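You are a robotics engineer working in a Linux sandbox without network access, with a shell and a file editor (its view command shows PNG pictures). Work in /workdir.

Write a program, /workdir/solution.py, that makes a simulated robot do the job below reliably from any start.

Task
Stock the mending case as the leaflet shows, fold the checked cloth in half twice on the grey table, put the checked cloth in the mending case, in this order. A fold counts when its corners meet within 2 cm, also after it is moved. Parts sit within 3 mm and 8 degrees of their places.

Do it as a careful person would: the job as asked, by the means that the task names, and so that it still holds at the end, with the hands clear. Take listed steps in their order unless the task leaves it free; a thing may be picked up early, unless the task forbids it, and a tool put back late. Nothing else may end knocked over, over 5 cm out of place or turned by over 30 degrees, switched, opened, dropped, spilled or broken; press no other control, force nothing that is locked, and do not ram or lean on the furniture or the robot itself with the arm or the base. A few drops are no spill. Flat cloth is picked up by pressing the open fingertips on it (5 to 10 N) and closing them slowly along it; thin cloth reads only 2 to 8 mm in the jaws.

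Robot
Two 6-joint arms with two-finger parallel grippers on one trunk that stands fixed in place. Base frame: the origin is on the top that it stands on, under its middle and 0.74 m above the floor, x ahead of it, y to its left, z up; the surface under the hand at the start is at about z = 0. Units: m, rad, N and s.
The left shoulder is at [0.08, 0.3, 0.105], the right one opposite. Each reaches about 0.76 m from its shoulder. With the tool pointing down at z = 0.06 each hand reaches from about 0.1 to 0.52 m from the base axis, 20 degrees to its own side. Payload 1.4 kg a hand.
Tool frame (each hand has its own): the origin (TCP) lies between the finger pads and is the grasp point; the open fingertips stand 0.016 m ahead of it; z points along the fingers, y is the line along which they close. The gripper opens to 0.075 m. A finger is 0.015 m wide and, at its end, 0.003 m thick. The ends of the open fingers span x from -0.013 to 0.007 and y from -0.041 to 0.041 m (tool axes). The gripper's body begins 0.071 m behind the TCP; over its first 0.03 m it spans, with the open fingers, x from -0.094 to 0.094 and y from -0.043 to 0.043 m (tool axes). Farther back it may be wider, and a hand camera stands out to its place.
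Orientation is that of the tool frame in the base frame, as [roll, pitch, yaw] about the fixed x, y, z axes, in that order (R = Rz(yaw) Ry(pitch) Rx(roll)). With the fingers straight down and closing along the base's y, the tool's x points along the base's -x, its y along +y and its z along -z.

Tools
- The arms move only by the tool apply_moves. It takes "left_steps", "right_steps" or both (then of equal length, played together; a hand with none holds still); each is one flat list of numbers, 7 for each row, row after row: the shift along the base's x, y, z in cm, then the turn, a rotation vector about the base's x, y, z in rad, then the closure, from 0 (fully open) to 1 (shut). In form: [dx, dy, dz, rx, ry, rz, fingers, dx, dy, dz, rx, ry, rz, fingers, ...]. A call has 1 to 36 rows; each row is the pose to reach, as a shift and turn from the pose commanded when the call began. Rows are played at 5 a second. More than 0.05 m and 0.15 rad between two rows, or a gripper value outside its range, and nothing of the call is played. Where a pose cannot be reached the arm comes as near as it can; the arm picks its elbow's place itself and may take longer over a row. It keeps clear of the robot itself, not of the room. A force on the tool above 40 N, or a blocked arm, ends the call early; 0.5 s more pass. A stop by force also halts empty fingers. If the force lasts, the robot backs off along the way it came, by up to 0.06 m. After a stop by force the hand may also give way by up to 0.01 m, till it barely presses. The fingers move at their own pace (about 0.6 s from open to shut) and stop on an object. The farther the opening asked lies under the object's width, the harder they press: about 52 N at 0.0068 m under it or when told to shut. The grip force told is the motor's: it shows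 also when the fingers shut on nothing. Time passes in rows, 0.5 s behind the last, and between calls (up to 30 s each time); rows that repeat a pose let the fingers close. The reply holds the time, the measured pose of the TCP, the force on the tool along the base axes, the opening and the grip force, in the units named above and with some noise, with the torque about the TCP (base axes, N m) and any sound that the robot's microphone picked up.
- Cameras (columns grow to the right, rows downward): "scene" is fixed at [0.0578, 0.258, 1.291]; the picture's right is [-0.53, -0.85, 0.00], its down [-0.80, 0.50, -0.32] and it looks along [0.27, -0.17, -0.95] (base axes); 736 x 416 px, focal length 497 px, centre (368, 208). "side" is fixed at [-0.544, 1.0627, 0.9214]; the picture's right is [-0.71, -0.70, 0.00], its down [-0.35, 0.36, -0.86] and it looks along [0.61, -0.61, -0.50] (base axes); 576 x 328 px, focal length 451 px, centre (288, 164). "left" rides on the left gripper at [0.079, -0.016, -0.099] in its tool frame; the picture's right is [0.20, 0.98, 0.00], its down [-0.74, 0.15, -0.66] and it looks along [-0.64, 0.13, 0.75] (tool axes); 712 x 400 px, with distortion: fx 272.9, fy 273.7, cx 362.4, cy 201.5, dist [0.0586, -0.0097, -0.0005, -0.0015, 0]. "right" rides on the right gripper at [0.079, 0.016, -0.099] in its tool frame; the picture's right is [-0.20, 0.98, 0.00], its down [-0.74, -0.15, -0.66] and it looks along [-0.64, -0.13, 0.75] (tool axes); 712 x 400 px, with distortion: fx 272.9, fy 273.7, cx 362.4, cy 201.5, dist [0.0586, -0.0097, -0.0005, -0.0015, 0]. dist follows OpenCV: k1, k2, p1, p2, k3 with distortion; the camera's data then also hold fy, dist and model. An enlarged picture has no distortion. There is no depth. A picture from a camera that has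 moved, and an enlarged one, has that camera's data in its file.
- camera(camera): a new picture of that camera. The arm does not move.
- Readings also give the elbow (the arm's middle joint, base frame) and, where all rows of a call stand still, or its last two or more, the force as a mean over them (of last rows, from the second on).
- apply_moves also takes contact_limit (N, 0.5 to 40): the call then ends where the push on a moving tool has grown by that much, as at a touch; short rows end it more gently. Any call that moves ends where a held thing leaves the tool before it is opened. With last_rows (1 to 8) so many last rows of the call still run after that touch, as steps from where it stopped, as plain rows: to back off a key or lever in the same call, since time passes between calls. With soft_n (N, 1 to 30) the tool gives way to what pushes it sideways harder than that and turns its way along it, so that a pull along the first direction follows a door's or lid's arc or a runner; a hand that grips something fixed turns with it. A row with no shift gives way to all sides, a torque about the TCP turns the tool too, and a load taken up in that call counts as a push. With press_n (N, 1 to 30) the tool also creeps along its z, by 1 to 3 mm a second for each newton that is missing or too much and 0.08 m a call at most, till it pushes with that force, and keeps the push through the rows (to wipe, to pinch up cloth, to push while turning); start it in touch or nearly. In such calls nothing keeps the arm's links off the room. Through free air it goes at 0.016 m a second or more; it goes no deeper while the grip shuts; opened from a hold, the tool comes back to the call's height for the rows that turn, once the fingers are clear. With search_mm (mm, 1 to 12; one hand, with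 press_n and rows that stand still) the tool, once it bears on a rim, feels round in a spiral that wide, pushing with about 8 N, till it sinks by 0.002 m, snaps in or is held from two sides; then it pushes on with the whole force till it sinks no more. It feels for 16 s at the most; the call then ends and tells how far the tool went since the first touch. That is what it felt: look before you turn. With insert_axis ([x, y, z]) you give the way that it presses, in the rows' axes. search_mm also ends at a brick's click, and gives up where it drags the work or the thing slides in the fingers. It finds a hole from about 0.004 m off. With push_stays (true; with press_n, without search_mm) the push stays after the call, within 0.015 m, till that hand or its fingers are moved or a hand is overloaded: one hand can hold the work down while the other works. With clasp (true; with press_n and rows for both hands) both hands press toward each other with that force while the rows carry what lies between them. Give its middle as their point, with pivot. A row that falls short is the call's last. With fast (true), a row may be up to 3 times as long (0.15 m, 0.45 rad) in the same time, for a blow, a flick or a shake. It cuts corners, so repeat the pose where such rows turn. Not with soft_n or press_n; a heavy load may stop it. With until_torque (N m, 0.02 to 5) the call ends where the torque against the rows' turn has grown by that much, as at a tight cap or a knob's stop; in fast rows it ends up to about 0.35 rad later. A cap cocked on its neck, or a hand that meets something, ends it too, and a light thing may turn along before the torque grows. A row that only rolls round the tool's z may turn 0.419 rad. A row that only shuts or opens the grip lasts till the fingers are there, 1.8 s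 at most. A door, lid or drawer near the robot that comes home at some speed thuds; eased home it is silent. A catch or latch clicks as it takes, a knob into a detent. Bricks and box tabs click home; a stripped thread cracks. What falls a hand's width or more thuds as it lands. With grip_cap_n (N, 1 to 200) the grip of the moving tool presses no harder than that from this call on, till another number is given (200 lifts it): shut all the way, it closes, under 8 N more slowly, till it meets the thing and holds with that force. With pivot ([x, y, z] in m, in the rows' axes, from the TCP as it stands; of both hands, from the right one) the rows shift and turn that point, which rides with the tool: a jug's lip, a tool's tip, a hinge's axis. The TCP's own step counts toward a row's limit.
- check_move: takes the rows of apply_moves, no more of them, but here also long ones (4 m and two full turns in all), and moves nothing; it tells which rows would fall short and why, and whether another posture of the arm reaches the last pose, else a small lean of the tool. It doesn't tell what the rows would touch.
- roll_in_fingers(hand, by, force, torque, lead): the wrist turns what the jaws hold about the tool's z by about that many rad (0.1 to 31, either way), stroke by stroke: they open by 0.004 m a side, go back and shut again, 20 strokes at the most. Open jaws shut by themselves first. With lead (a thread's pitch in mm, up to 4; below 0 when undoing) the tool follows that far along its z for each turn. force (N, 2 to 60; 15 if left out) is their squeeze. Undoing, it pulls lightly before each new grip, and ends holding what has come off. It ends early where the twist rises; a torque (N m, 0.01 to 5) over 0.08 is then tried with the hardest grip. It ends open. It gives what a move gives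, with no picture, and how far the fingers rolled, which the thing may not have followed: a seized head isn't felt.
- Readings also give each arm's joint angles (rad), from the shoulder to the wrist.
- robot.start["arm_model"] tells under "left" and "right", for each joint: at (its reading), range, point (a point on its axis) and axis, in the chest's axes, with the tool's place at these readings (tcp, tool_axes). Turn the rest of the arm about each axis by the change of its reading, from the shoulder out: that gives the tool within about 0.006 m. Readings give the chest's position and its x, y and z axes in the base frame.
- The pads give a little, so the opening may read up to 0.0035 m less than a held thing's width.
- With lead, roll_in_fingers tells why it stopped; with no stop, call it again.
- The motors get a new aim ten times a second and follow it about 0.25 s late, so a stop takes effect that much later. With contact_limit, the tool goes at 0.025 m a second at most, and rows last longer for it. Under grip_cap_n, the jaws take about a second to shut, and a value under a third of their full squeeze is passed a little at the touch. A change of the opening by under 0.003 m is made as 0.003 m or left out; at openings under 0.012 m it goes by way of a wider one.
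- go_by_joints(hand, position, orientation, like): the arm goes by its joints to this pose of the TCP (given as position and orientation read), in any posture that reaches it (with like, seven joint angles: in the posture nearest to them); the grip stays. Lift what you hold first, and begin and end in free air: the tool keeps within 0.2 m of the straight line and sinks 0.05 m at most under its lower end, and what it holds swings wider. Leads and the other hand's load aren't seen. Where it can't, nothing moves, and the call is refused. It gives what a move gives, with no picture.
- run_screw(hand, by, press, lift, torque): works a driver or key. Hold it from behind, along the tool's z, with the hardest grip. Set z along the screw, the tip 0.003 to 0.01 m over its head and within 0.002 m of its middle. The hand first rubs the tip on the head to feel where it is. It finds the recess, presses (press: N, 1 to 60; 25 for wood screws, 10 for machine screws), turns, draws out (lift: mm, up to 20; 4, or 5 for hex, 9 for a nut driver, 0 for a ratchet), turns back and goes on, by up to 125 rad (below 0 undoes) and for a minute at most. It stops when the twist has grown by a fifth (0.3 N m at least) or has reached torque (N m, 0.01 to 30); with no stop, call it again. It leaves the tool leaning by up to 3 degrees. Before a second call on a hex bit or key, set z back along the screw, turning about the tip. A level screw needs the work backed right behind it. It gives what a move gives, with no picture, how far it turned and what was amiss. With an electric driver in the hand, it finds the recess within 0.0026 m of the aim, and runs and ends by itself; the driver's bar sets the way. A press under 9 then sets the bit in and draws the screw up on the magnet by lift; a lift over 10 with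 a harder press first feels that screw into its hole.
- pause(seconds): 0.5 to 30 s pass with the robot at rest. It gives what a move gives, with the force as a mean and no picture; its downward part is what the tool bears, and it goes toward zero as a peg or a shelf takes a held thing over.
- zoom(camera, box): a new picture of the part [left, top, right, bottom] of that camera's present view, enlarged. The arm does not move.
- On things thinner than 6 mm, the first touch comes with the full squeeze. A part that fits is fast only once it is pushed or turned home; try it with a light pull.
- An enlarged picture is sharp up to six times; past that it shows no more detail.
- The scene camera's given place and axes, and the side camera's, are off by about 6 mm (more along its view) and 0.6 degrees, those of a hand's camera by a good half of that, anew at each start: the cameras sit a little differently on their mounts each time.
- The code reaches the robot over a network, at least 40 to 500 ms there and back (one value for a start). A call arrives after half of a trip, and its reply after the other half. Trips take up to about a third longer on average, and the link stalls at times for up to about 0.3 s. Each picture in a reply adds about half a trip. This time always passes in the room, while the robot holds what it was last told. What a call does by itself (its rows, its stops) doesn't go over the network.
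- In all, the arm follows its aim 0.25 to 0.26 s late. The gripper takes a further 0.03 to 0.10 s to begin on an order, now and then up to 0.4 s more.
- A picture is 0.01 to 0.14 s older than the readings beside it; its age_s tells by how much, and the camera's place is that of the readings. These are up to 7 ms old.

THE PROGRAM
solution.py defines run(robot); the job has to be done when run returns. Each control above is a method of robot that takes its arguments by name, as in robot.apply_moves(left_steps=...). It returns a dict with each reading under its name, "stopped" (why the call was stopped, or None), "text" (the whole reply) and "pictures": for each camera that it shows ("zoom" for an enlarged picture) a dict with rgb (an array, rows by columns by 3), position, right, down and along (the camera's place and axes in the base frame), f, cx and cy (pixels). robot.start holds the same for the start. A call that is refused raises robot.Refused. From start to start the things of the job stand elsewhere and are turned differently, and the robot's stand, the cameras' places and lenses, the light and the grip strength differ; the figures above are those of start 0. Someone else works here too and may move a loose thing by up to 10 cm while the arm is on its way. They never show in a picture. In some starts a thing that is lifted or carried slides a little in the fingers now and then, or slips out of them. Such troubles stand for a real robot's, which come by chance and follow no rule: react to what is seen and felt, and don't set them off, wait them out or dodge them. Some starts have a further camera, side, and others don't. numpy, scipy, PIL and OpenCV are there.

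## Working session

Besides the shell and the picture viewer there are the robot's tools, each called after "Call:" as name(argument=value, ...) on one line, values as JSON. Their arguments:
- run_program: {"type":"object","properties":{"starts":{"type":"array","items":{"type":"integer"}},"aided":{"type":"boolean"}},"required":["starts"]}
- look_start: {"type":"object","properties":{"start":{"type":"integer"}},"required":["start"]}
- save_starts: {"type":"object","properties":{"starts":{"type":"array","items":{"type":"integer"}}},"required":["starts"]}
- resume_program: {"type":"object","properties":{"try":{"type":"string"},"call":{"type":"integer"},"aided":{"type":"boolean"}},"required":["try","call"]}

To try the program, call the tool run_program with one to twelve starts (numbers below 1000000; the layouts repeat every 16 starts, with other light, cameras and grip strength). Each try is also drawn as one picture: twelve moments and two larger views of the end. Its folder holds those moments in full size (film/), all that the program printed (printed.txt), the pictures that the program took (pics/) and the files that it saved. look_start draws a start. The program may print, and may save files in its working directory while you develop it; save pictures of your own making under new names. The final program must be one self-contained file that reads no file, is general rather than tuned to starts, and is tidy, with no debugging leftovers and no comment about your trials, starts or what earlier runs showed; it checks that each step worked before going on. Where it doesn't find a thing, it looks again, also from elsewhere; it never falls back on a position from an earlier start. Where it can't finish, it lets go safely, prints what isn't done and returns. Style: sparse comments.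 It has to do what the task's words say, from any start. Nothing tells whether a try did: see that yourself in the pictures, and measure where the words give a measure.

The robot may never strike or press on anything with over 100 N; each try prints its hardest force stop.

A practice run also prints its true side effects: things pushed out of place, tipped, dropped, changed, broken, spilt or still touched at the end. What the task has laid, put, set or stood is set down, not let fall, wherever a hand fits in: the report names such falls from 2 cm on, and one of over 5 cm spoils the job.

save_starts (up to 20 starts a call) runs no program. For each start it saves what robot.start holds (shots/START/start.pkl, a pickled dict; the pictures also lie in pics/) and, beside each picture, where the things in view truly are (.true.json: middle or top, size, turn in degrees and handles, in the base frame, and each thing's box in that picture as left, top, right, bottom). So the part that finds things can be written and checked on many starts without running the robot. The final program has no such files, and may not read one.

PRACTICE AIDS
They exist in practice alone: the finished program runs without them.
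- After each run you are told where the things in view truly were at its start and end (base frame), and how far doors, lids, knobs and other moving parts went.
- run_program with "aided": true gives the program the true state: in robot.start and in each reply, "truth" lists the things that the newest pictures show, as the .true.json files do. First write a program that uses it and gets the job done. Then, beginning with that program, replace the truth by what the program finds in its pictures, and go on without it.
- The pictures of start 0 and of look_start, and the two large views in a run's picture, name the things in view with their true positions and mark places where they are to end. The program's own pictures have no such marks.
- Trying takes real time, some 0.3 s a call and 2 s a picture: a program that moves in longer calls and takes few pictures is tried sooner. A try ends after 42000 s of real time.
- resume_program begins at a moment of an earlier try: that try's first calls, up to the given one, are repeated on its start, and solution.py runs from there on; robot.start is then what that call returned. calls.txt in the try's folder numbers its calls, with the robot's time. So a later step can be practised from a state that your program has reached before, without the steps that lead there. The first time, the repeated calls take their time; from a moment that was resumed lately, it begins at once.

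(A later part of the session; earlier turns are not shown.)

```bash
cd /workdir; for d in runs/180_start*; do cp $d/state_rig.pkl rigs/${d#runs/180_start}.pkl; done; python3 f13.py 180 v; python3 f18.py 180; python3 t111.py 180; grep -h -o "splays.*" runs/180*/log.txt | tr '\n' ' '
```

```text
180/400 -1,4,10 -6,2,8 -2,-2,0 M11 | 7,10,10 -3,8,10 -3,0,0 M16 |
180/401 2,-2,11 -1,-4,10 -3,0,1 M12 | 14,-2,13 3,0,13 -4,2,1 M21 |
180/403 5,4,14 1,3,14 -3,-2,0 M17 | 8,4,14 2,4,14 -4,0,1 M18 |
180/404 -8,4,8 -16,0,8 -2,-1,1 M19 | -9,0,5 -13,6,3 1,2,1 M15 |
180/405 6,0,12 1,0,10 -4,2,0 M15 | 8,3,11 3,3,11 -4,3,1 M15 |
180/406 3,-4,11 0,-1,8 -3,2,0 M13 | 6,-2,10 2,4,8 -2,2,0 M13 |
180/408 2,0,12 0,0,10 -4,0,1 M13 | 6,3,14 0,3,12 -4,1,0 M16 |
180/409 2,2,14 -2,-2,12 -4,-2,0 M15 | 8,4,13 0,2,12 -5,0,1 M18 |
180/410 -11,5,10 -15,14,11 -7,1,0 M28 | -12,4,12 -14,15,10 -4,5,0 M29 |
180/412 0,1,12 -1,0,11 -2,0,1 M13 | 5,4,13 0,2,12 -3,0,0 M15 |
180/414 5,0,12 -3,-2,9 -4,2,0 M15 | 6,2,12 -2,2,11 -6,2,0 M16 |
180/415 2,18,11 -6,6,9 -3,2,0 M22 | 4,8,10 -1,8,8 -1,4,0 M15 |
12 mean [ 0.7  2.7 11.4] [-4.   1.5 10.1] [-3.3  0.   0.5] sd [4.9 5.4 1.8] [5.5 4.6 1.9] [1.3 1.5 0.4] M 11 12 13 13 13 15 15 15 17 19 22 28
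12 mean [ 4.2  3.1 11.5] [-2.   5.  10.1] [-3.3  1.7  0.5] sd [7.2 3.3 2.3] [5.5 3.9 2.9] [1.7 1.6 0.5] M 13 15 15 15 15 16 16 16 18 18 21 29
soft fail 0.33, with shift (-3, -4) 0.27
180/400  3-0:-11,-2  c0-t:16,-25  g2.2 n1 h0:0,-10,7    h3:-4,-21,20  L:17,40,14  l -9 o:7,12,10    -5,4,12     F:-1,4,10    -6,2,8     M11 17
180/401  3-0:-13,-2  c0-t:15,-30  g2.0 n1 h0:3,-18,9    h3:8,-25,17   L:16,36,14  l -9 o:7,5,12     0,0,14      F:2,-2,11    -1,-4,10   M12 22
180/408  3-0:-14,-1  c0-t:14,-29  g2.4 n1 h0:1,-18,7    h3:-2,-28,18  L:16,36,12  l -7 o:11,5,14    0,3,16      F:2,0,12     0,0,10     M13 17
180/412  3-0:-12,-1  c0-t:20,-29  g2.6 n1 h0:-3,-20,13  h3:-3,-29,21  L:17,40,14  l -1 o:5,8,17     2,4,20      F:0,1,12     -1,0,11    M13 16
180/406  3-0:-13,-3  c0-t:19,-26  g2.5 n1 h0:-2,-7,9    h3:-4,-21,17  L:20,32,14  l -5 o:8,10,14    0,2,13      F:3,-4,11    0,-1,8     M14 14
180/405  3-0:-13,-1  c0-t:16,-27  g2.2 n1 h0:5,-16,8    h3:-2,-28,16  L:16,36,12  l -7 o:10,7,12    0,3,14      F:6,0,12     1,0,10     M15 16
180/414  3-0:-13,-2  c0-t:19,-25  g2.5 n1 h0:-2,-9,8    h3:-8,-18,21  L:20,30,15  l -6 o:12,9,13    -2,2,18     F:5,0,12     -3,-2,9    M15 17
180/409  3-0:-12,-1  c0-t:15,-30  g1.9 n1 h0:5,-17,7    h3:-4,-30,19  L:13,38,14  l -7 o:8,11,16    -1,2,20     F:2,2,14     -2,-2,12   M16 18
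180/403  3-0:-12,0   c0-t:12,-33  g2.1 n1 h0:1,-18,10   h3:7,-21,18   L:18,46,10  l -8 o:10,16,16   5,10,20     F:5,4,14     1,3,14     M17 18
180/404  3-0:-14,1   c0-t:12,-30  g2.4 n1 h0:-3,-10,8   h3:-4,-25,20  L:22,40,16  l -7 o:-2,16,14   -12,7,24    F:-8,4,8     -16,0,8    M19 15
180/415  3-0:-11,-2  c0-t:20,-26  g3.2 n1 h0:-2,-19,9   h3:-7,-13,21  L:19,34,14  l -4 o:5,18,14    -7,8,10     F:2,18,11    -6,6,9     M23 16
180/410  3-0:-13,2   c0-t:15,-30  g3.4 n1 h0:-2,-16,11  h3:-2,-11,7   L:11,34,13  l-10 o:6,8,12     -10,17,16   F:-11,5,10   -15,14,11  M29 29
180/400 seen 154.3 tip 144.2 d -19.6  tip-seen -10.1 z 3.0 gap [('2.2', '2.2')] M 11 ['4.7', '-2.4888', '3.6']
180/401 seen 150.8 tip 144.9 d -21.3  tip-seen -5.9 z 2.0 gap [('2.3', '2.0')] M 12 ['-1.1341', '4.0', '2.2503']
180/403 seen 146.0 tip 144.5 d -20.0  tip-seen -1.5 z 2.0 gap [('2.7', '2.1')] M 17 ['9.9', '-2.6751', '4.0', '1.7573']
180/404 seen 152.4 tip 146.0 d -22.3  tip-seen -6.4 z -2.0 gap [('2.4', '2.4')] M 19 ['-3.2', '0.4961', '0.2568']
180/405 seen 149.5 tip 143.5 d -15.6  tip-seen -6.0 z 2.0 gap [('2.8', '2.2')] M 15 ['5.7', '6.0', '5.7', '2.4144']
180/406 seen 152.0 tip 143.0 d -19.7  tip-seen -9.0 z 3.0 gap [('2.5', '2.5')] M 14 ['-5.1', '0.1569', '1.6316']
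180/408 seen 149.4 tip 143.6 d -13.8  tip-seen -5.8 z 1.0 gap [('2.6', '2.4')] M 13 ['4.9', '2.6446', '0.9241']
180/409 seen 148.6 tip 143.4 d -19.8  tip-seen -5.2 z -2.0 gap [('3.0', '1.9')] M 16 ['-6.5', '3.1773', '3.9']
180/410 seen 161.1 tip 151.6 d -21.3  tip-seen -9.5 z 2.0 gap [('2.9', '3.4')] M 29 ['-1.018', '12.8', '0.7617', '-0.6668']
180/412 seen 145.4 tip 143.6 d -17.5  tip-seen -1.8 z 1.0 gap [('2.7', '2.6')] M 13 ['3.8', '-1.8653', '-2.463']
180/414 seen 153.8 tip 143.6 d -20.5  tip-seen -10.2 z 3.0 gap [('2.5', '2.5')] M 15 ['1.6254', '5.3', '0.7512']
180/415 seen 161.6 tip 149.4 d -13.0  tip-seen -12.2 z 3.0 gap [('2.7', '3.2')] M 23 ['1.8268', '-0.5225', '0.0856']
splays 0.15 0.51 splays 0.6 0.55 splays 0.15 0.23 splays 0.6 0.55 splays 0.15 0.15 splays 0.6 0.55 splays 0.15 0.15 splays 0.6 0.55 splays 0.15 0.55 splays 0.6 0.55 splays 0.15 0.51 splays 0.6 0.55 splays 0.15 0.23 splays 0.6 0.55 splays 0.15 0.27 splays 0.6 0.55 splays 0.15 0.23 splays 0.6 0.55 splays 0.15 0.63 splays 0.6 0.59 splays 0.15 0.51 splays 0.6 0.55 splays 0.15 0.59 splays 0.6 0.55 
```

```bash
cd /workdir && cat vm.py | head -20; ./lg 180_start410 | sed -n '/STATE fold1/,/pressed/p' | cut -c1-220; ./lg 180_start408 | sed -n '/STATE fold1/,/pressed/p' | cut -c1-220
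```

```text
"""vm.py REGEX who:cam:k[:x,y,s] [cols] -> montage sorted by M"""
import sys,re
from devlib import *
import f18
who,cam,k,*box=sys.argv[2].split(':'); C=int(sys.argv[3]) if sys.argv[3:] else 6; W=1800//C; H=W*9//16; ims=[]
for d in sorted(f18.load(sys.argv[1]),key=lambda d:f18.M(d['fold'])):
    V=runviews(d['name'].replace('/','_start')); n0=int(re.findall(r'(\d+) \d+s +STATE ready2',d['all'])[-1])
    L=[v for v in V if (v['n']>=n0 if who[0]!='-' else v['n']<=n0) and who.strip('-') in v['who'] and v['camera'][0]==cam]
    if not L: continue
    v=L[int(k)]; im=cv2.imread(v['file'])
    if box: x,y,s=map(float,box[0].split(',')); h,w=im.shape[:2]; im=im[int(y*h):int((y+s)*h),int(x*w):int((x+s)*w)]
    im=cv2.resize(im,(W,H),interpolation=cv2.INTER_AREA); cv2.putText(im,f"{d['name']} M{f18.M(d['fold']):.0f} n{len(d['gap'])}",(5,H-6),0,.5,(0,255,255),1); ims.append(im)
while len(ims)%C: ims.append(0*ims[0])
cv2.imwrite('v/a.png',np.vstack([np.hstack(ims[i:i+C]) for i in range(0,len(ims),C)]))
178 262s STATE fold1
196 288s TIGHT r ['arrange', 'slide', 'travel', 'follow'] 127 [0.4 -0. 0.05] own 90 range 0.0
199 292s TIGHT r ['fold_twice', 'fold', 'arrange', 'slide'] 60 [0.25 -0.08 0.09] own 12 range 0.23
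202 301s slide [0.2679 0.0708 0. ] -1.5322 right [0.4 0. 0.13 -0.03] expect sheet [247. 66.] -1.14 [171. 347.] 0.91
205 305s cloth sheet [246. 64.] -1.14 [174. 348.] 0.91 | 03:-14,0 z1,3 12:-11,16 z1,1 | max 19 0.015 0.53
230 347s slide [0.2679 0.0708 0. ] -0.4307 left [0.33 0.16 0.39 0.09] expect sheet [278. 41.] -1.52 [174. 348.] 0.91
233 351s cloth sheet [278. 43.] -1.55 [174. 347.] 0.92 | 03:-13,6 z1,3 12:-5,18 z1,1 | max 18 0.015 0.52
252 378s slide [0.2679 0.0708 0. ] -0.0246 left [0.26 0.08 0.25 0.1 ] expect sheet [271. 62.] -1.55 [174. 347.] 0.92
255 383s cloth sheet [270. 62.] -1.55 [173. 343.] 0.93 | 03:-13,6 z1,3 12:-5,19 z1,1 | max 19 0.015 0.53
255 383s splays 0.6 0.55
255 383s STATE ready2
266 401s corner l see_corners
267 401s corner r see_corners 0:3,-1,1 3:-10,5,3
267 401s NOTE width 161.1
269 408s TIGHT r ['fold', 'make', 'take_up', 'pinch'] -1 [0.4 -0.15 0.03] own 213 range 0.65
271 410s now pressed 443,-16,1 115,-24,1 110,-5,1 430,-14,3 | 418,135,2 428,14,1
185 324s STATE fold1
209 368s slide [0.2659 0.0737 0. ] -1.5207 left [0.4 0.02 0.16 -0.01] expect sheet [251. 76.] -1.14 [172. 349.] 0.91
212 374s cloth sheet [256. 79.] -1.19 [173. 348.] 0.90 | 03:-13,-6 z1,2 12:-6,0 z1,3 | max 14 0.015 0.53
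236 418s slide [0.2659 0.0737 0. ] -0.3759 left [0.38 0.13 0.41 0.05] expect sheet [269. 47.] -1.52 [173. 348.] 0.90
239 422s cloth sheet [271. 49.] -1.53 [171. 345.] 0.92 | 03:-15,-2 z1,3 12:-5,2 z1,3 | max 15 0.015 0.53
251 438s TIGHT r ['arrange', 'slide', 'travel', 'follow'] 57 [0.22 -0.17 0.12] own 31 range -0.01
262 464s slide [0.2659 0.0737 0. ] -0.036 left [0.26 0.09 0.25 0.12] expect sheet [268. 65.] -1.56 [171. 345.] 0.92
265 469s cloth sheet [265. 64.] -1.56 [171. 344.] 0.92 | 03:-14,-1 z1,2 12:-5,2 z1,3 | max 14 0.015 0.52
265 469s splays 0.6 0.55
265 469s STATE ready2
276 490s corner l see_corners
277 490s corner r see_corners 0:2,-1,1 3:-12,-2,2
277 490s NOTE width 149.4
279 498s TIGHT r ['fold', 'make', 'take_up', 'pinch'] -3 [0.4 -0.14 0.03] own 213 range 0.65
281 500s now pressed 439,-7,1 111,-19,1 106,-17,3 425,-8,2 | 420,136,1 425,22,-0
```

```bash
cd /workdir && cat > t113.py <<'E'
import os,re,sys,numpy as np
import f18
F={d['name']:d for d in f18.load(sys.argv[1])}
rows=[]
for r in sorted(os.listdir('runs')):
    if not re.match(sys.argv[1],r) or not os.path.exists(f'runs/{r}/log.txt'): continue
    t=open(f'runs/{r}/log.txt').read()
    if 'STATE ready2' not in t: continue
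    g=lambda s:re.findall(r'03:(\S+) z\S+ 12:(\S+) z',t[:t.index('STATE '+s)])[-1]
    n=r.replace('_start','/'); w=re.findall(r'NOTE width (\S+)',t)
    try: a,b=g('fold1'),g('ready2')
    except IndexError: continue
    sp=re.findall(r'splays \S+ (\S+)',t)[0]; G=re.findall(r'GAP (\S+) (\S+)\n',t)
    rows.append((float(sp),n,a,b,w[0] if w else '',G[:2],'%.0f'%f18.M(F[n]['fold']) if n in F else '-'))
for r in sorted(rows): print(r[0],r[1],*r[2],'|',*r[3],'|',r[4],*['/'.join(x) for x in r[5]],'M',r[6])
E
python3 t113.py '17[789]|180'
```

```text
0.15 177/407 -3,-13 -7,-6 | -14,1 -7,6 | 157.7 2.7/2.7 3.7/2.0 M 16
0.15 177/500 0,-14 -3,-6 | -13,-2 -7,3 | 154.0 2.1/2.7 2.9/2.7 M 13
0.15 177/503 0,-13 1,-4 | -13,-2 -5,-1 | 148.8 2.7/2.7 2.4/2.7 M 21
0.15 177/507 -8,-13 -3,-6 | -13,6 -7,2 | 148.7 2.9/2.6 2.6/2.3 M 11
0.15 177/509 1,-13 1,-4 | -13,-1 -4,-1 | 156.8 2.7/2.7 3.1/2.7 M 36
0.15 178/13 -2,-12 -2,-5 | -12,1 -5,1 | 153.9 2.8/2.8 3.2/2.8 M 21
0.15 178/189 0,-11 2,-2 | -11,-1 -2,-3 | 147.0 2.2/2.2 2.7/2.2 M 13
0.15 178/2 5,-15 -1,-8 | -15,-5 -7,1 | 144.1 2.8/2.8 2.5/2.2 M 19
0.15 178/29 2,-12 2,-4 | -12,-2 -4,-2 | 149.0 2.6/2.9 2.9/2.1 M 14
0.15 178/61 -3,-12 -2,-6 | -13,1 -5,2 | 151.2 2.7/2.7 2.4/3.0 M 13
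0.15 178/77 -1,-15 -5,-7 | -15,0 -7,4 | 150.6 2.6/2.9 3.8/2.2 M 15
0.15 179/13 -3,-11 1,-4 | -12,1 -3,0 | 151.8 2.8/2.8 3.2/3.2 M 45
0.15 179/189 3,-11 4,-4 | -12,-4 -3,-5 | 144.4 2.2/2.2 0.0/3.2 M -
0.15 179/2 1,-12 3,-3 | -13,-2 -3,-3 | 147.9 2.8/2.2 2.0/2.8 M 17
0.15 179/29 3,-14 -4,-8 | -15,-3 -8,4 | 152.0 2.6/2.7 0.0/2.9 M -
0.15 179/61 1,-12 3,-4 | -12,-1 -4,-2 | 145.8 2.7/2.1 1.8/2.7 M -
0.15 179/77 3,-14 -1,-5 | -13,-4 -5,1 | 151.7 2.2/2.6 2.9/2.6 M 18
0.15 179/93 2,-12 1,-5 | -12,-2 -5,0 | 145.5 2.7/2.7 1.9/2.5 M 17
0.15 180/403 -2,-12 2,-3 | -12,0 -3,-1 | 146.0 2.7/2.7 2.7/2.1 M 17
0.15 180/404 -1,-14 -1,-6 | -15,0 -7,1 | 152.4 2.7/2.7 2.4/2.4 M 19
0.19 178/109 -12,-10 -1,-5 | -11,8 -4,1 | 148.8 2.7/2.5 2.7/2.7 M 16
0.19 178/45 -1,-12 0,-3 | -12,0 -3,1 | 150.1 2.7/2.2 2.9/1.9 M 12
0.19 178/93 0,-13 -1,-5 | -12,0 -6,1 | 149.5 2.7/2.7 2.3/2.3 M 14
0.19 179/109 1,-13 2,-5 | -13,-3 -4,-1 | 144.7 2.7/2.5 1.8/2.7 M 21
0.19 179/45 -4,-12 -3,-5 | -12,1 -5,3 | 151.7 2.7/2.7 3.8/2.9 M 25
0.23 177/504 -4,-12 -7,-4 | -13,3 -6,5 | 155.8 2.7/2.7 3.0/2.5 M 33
0.23 177/505 4,-11 -5,-5 | -10,-4 -6,4 | 147.1 2.8/2.8 2.9/2.8 M 17
0.23 177/506 -3,-12 0,-5 | -13,1 -6,0 | 152.9 2.6/2.6 2.6/3.3 M 29
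0.23 180/401 -1,-14 -2,-4 | -14,-1 -5,1 | 150.8 2.1/2.1 2.3/2.0 M 12
0.23 180/408 0,-14 -2,-4 | -14,-1 -5,2 | 149.4 2.6/2.2 2.6/2.4 M 13
0.23 180/410 -8,-12 -19,-3 | -13,6 -5,19 | 161.1 2.7/2.7 2.9/3.4 M 29
0.27 180/409 0,-13 -5,-4 | -13,-2 -4,4 | 148.6 2.7/2.7 3.0/1.9 M 16
0.31 178/9 2,-11 -1,-4 | -10,-3 -4,1 | 149.6 2.0/2.6 2.4/2.0 M 15
0.31 179/9 4,-15 -7,-7 | -14,-5 -8,5 | 149.8 2.6/2.7 0.0/3.1 M -
0.51 177/501 -3,-11 -10,-5 | -12,1 -6,9 | 154.2 2.6/2.6 2.3/2.6 M 23
0.51 177/502 6,-19 -11,-9 | -18,-6 -11,11 | 153.5 2.2/2.6 2.4/3.1 M 22
0.51 178/0 -5,-12 -7,-4 | -13,3 -6,6 | 161.3 2.6/2.2 3.4/2.4 M 27
0.51 178/6 -2,-14 -8,-6 | -14,0 -6,9 | 150.7 2.7/2.5 2.0/3.2 M 19
0.51 179/0 -5,-12 -7,-5 | -13,3 -6,7 | 159.0 2.9/2.2 3.6/3.4 M 13
0.51 179/6 0,-13 -8,-5 | -13,-1 -6,8 | 150.8 2.7/2.5 2.0/2.5 M 14
0.51 180/400 -3,-12 -1,-2 | -13,0 -3,0 | 154.3 3.1/2.2 2.2/2.2 M 11
0.51 180/406 -4,-14 -9,-6 | -15,-2 -8,7 | 152.0 2.9/2.5 2.5/2.5 M 14
0.51 180/414 -5,-13 -7,-5 | -14,0 -8,5 | 153.8 2.7/2.5 2.5/2.5 M 15
0.55 180/405 -3,-13 -8,-5 | -13,0 -7,7 | 149.5 2.8/2.0 2.8/2.2 M 15
0.59 177/415 8,-7 27,-2 | 1,-38 5,-25 | 131.8 2.7/2.5 0.0/0.0 M -
0.59 180/415 -4,-12 -7,-3 | -12,1 -7,5 | 161.6 2.7/2.5 2.7/3.2 M 23
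0.63 177/508 -3,-13 -7,-4 | -13,-1 -5,6 | 152.9 2.2/2.5 3.2/0.0 M 22
0.63 180/412 -5,-11 -3,-4 | -12,-1 -4,1 | 145.4 2.7/2.6 2.7/2.6 M 13
```

```bash
cd /workdir && cat vw.py | head -5; python3 vw.py "dev_look:r:0:.32,.2,.36 dev_look:r:1:.32,.2,.36 dev_look:r:2:.32,.2,.36 dev_step:r:0:.32,.2,.36" 180/410 180/415 178/0 178/6 180/408 180/400 180/412
```

```text
"""vw.py "who:camera:k ..." RUN ... -> v/a.png ; k-th view (after ready2) with that caller and camera"""
import sys,re
from devlib import *
rows=[]; spec=[s.split(':') for s in sys.argv[1].split()]; W=1800//len(spec); W=min(W,712); H=W*9//16
for run in sys.argv[2:]:
```

View /workdir/v/a.png

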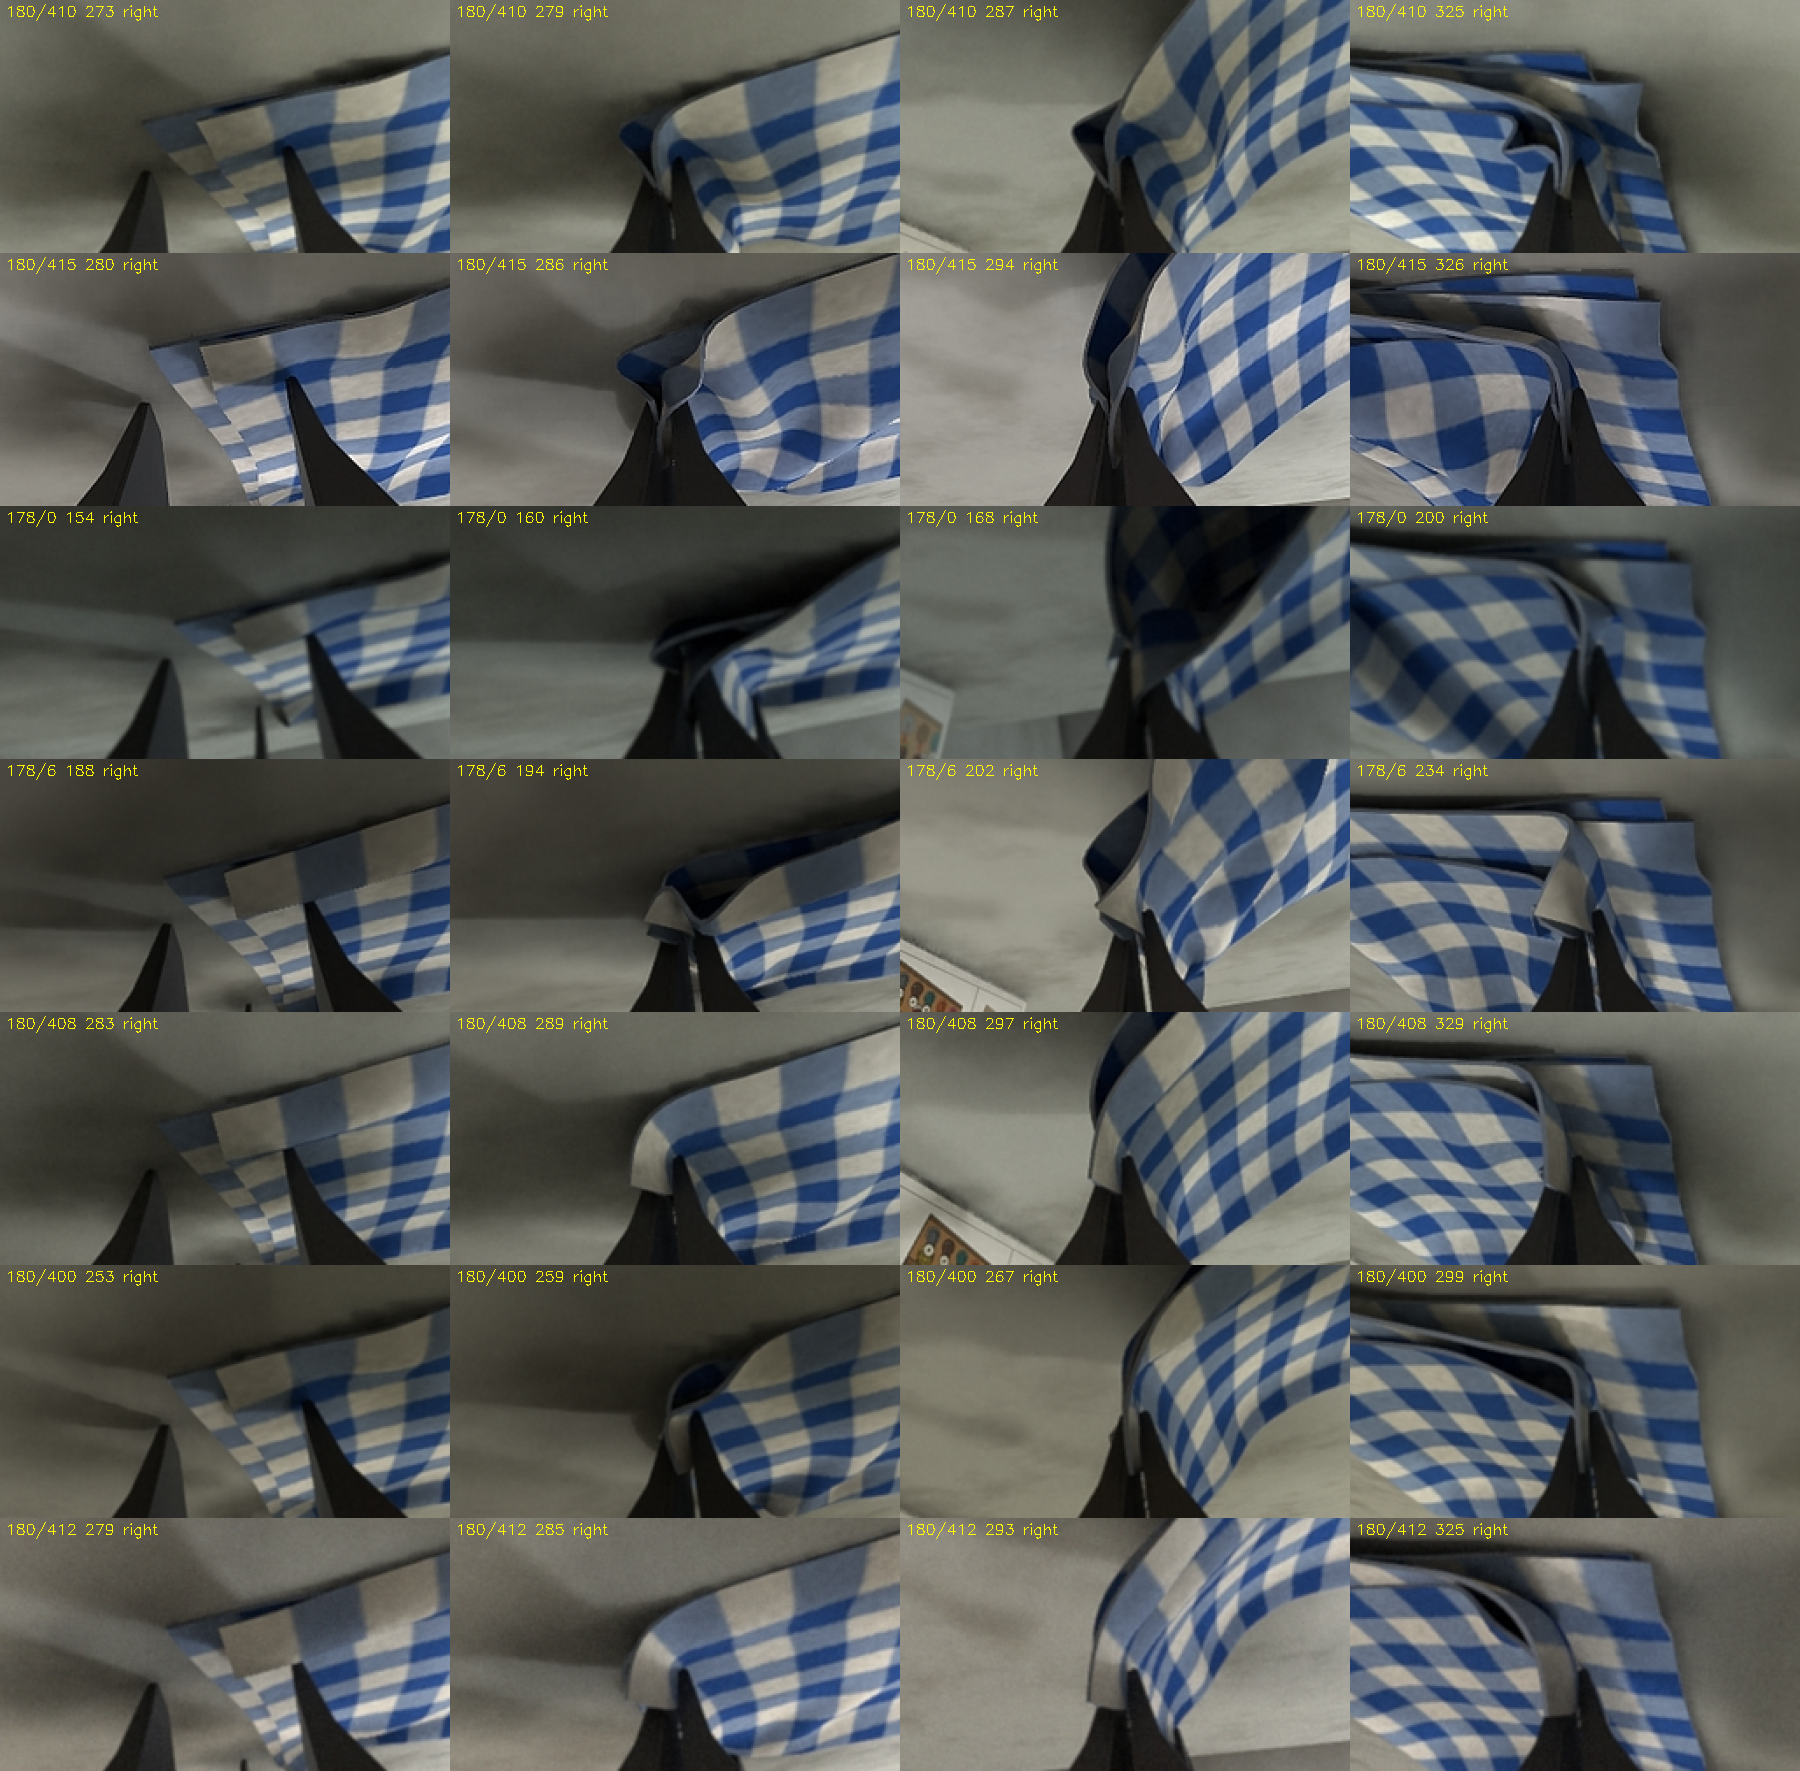

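```bash
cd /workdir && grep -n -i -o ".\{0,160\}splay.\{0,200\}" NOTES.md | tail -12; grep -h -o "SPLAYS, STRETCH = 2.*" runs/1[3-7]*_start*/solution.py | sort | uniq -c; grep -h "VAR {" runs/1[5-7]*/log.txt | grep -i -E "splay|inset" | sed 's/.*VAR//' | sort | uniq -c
```

```text
     42 SPLAYS, STRETCH = 2, (.028, .027), (.6, .55), .005
     38 SPLAYS, STRETCH = 2, (.028, .028), (.6, .55), .005
     48 SPLAYS, STRETCH = 2, (.028, .029), (.6, .55), .005
     22 SPLAYS, STRETCH = 2, (.028, .03), (.6, .55), .005
    164 SPLAYS, STRETCH = 2, (.028, .032), (.03, .0285), (.6, .55), .005
      3  {'DEPTHS': (0.03, 0.024), 'INSETS': (0.028, 0.025), 'look': 1}
      3  {'DEPTHS': (0.03, 0.024), 'INSETS': (0.028, 0.029), 'look': 1}
      3  {'DEPTHS': (0.03, 0.027), 'INSETS': (0.028, 0.025), 'look': 1}
      3  {'DEPTHS': (0.03, 0.027), 'INSETS': (0.028, 0.029), 'look': 1}
      6  {'INSETS': (0.028, 0.029), 'look': 1, 'stow': 1}
      6  {'INSETS': (0.028, 0.033), 'look': 1, 'stow': 1}
      2  {'f_INSETS': (0.05, 0.05), 'look': 1}
      3  {'f_INSETS': (0.065, 0.065), 'look': 1}
      3  {'f_INSETS': (0.085, 0.085), 'look': 1}
      6  {'look': 1, 'stow': 1, 'INSETS': (0.018, 0.032)}
      6  {'look': 1, 'stow': 1, 'INSETS': (0.022, 0.032)}
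```

```bash
cd /workdir && cat > e.py <<'E'
from ed import *
f='7_cloth.py'
sub(f,"TILT, LANDING = .35, -.021","TILT, LANDING = .35, -.0225")
sub(f,"np.add(self.INSETS, [-.003, .003])","np.add(self.INSETS, [-.001, .001])")
E
python3 e.py && cat > x/var.py <<'E'
VAR={n:dict(look=1,stow=1,SPLAYS=(.68,.43),INSETS=(.028,.033)) for n in range(500)}
E
python3 bx.py x/var.py x/c20.py && python3 -u mock.py 6 | grep -v TIGHT | grep -E "splays|STATE|Refus" | cut -c1-200
```

```text
2699 lines
```

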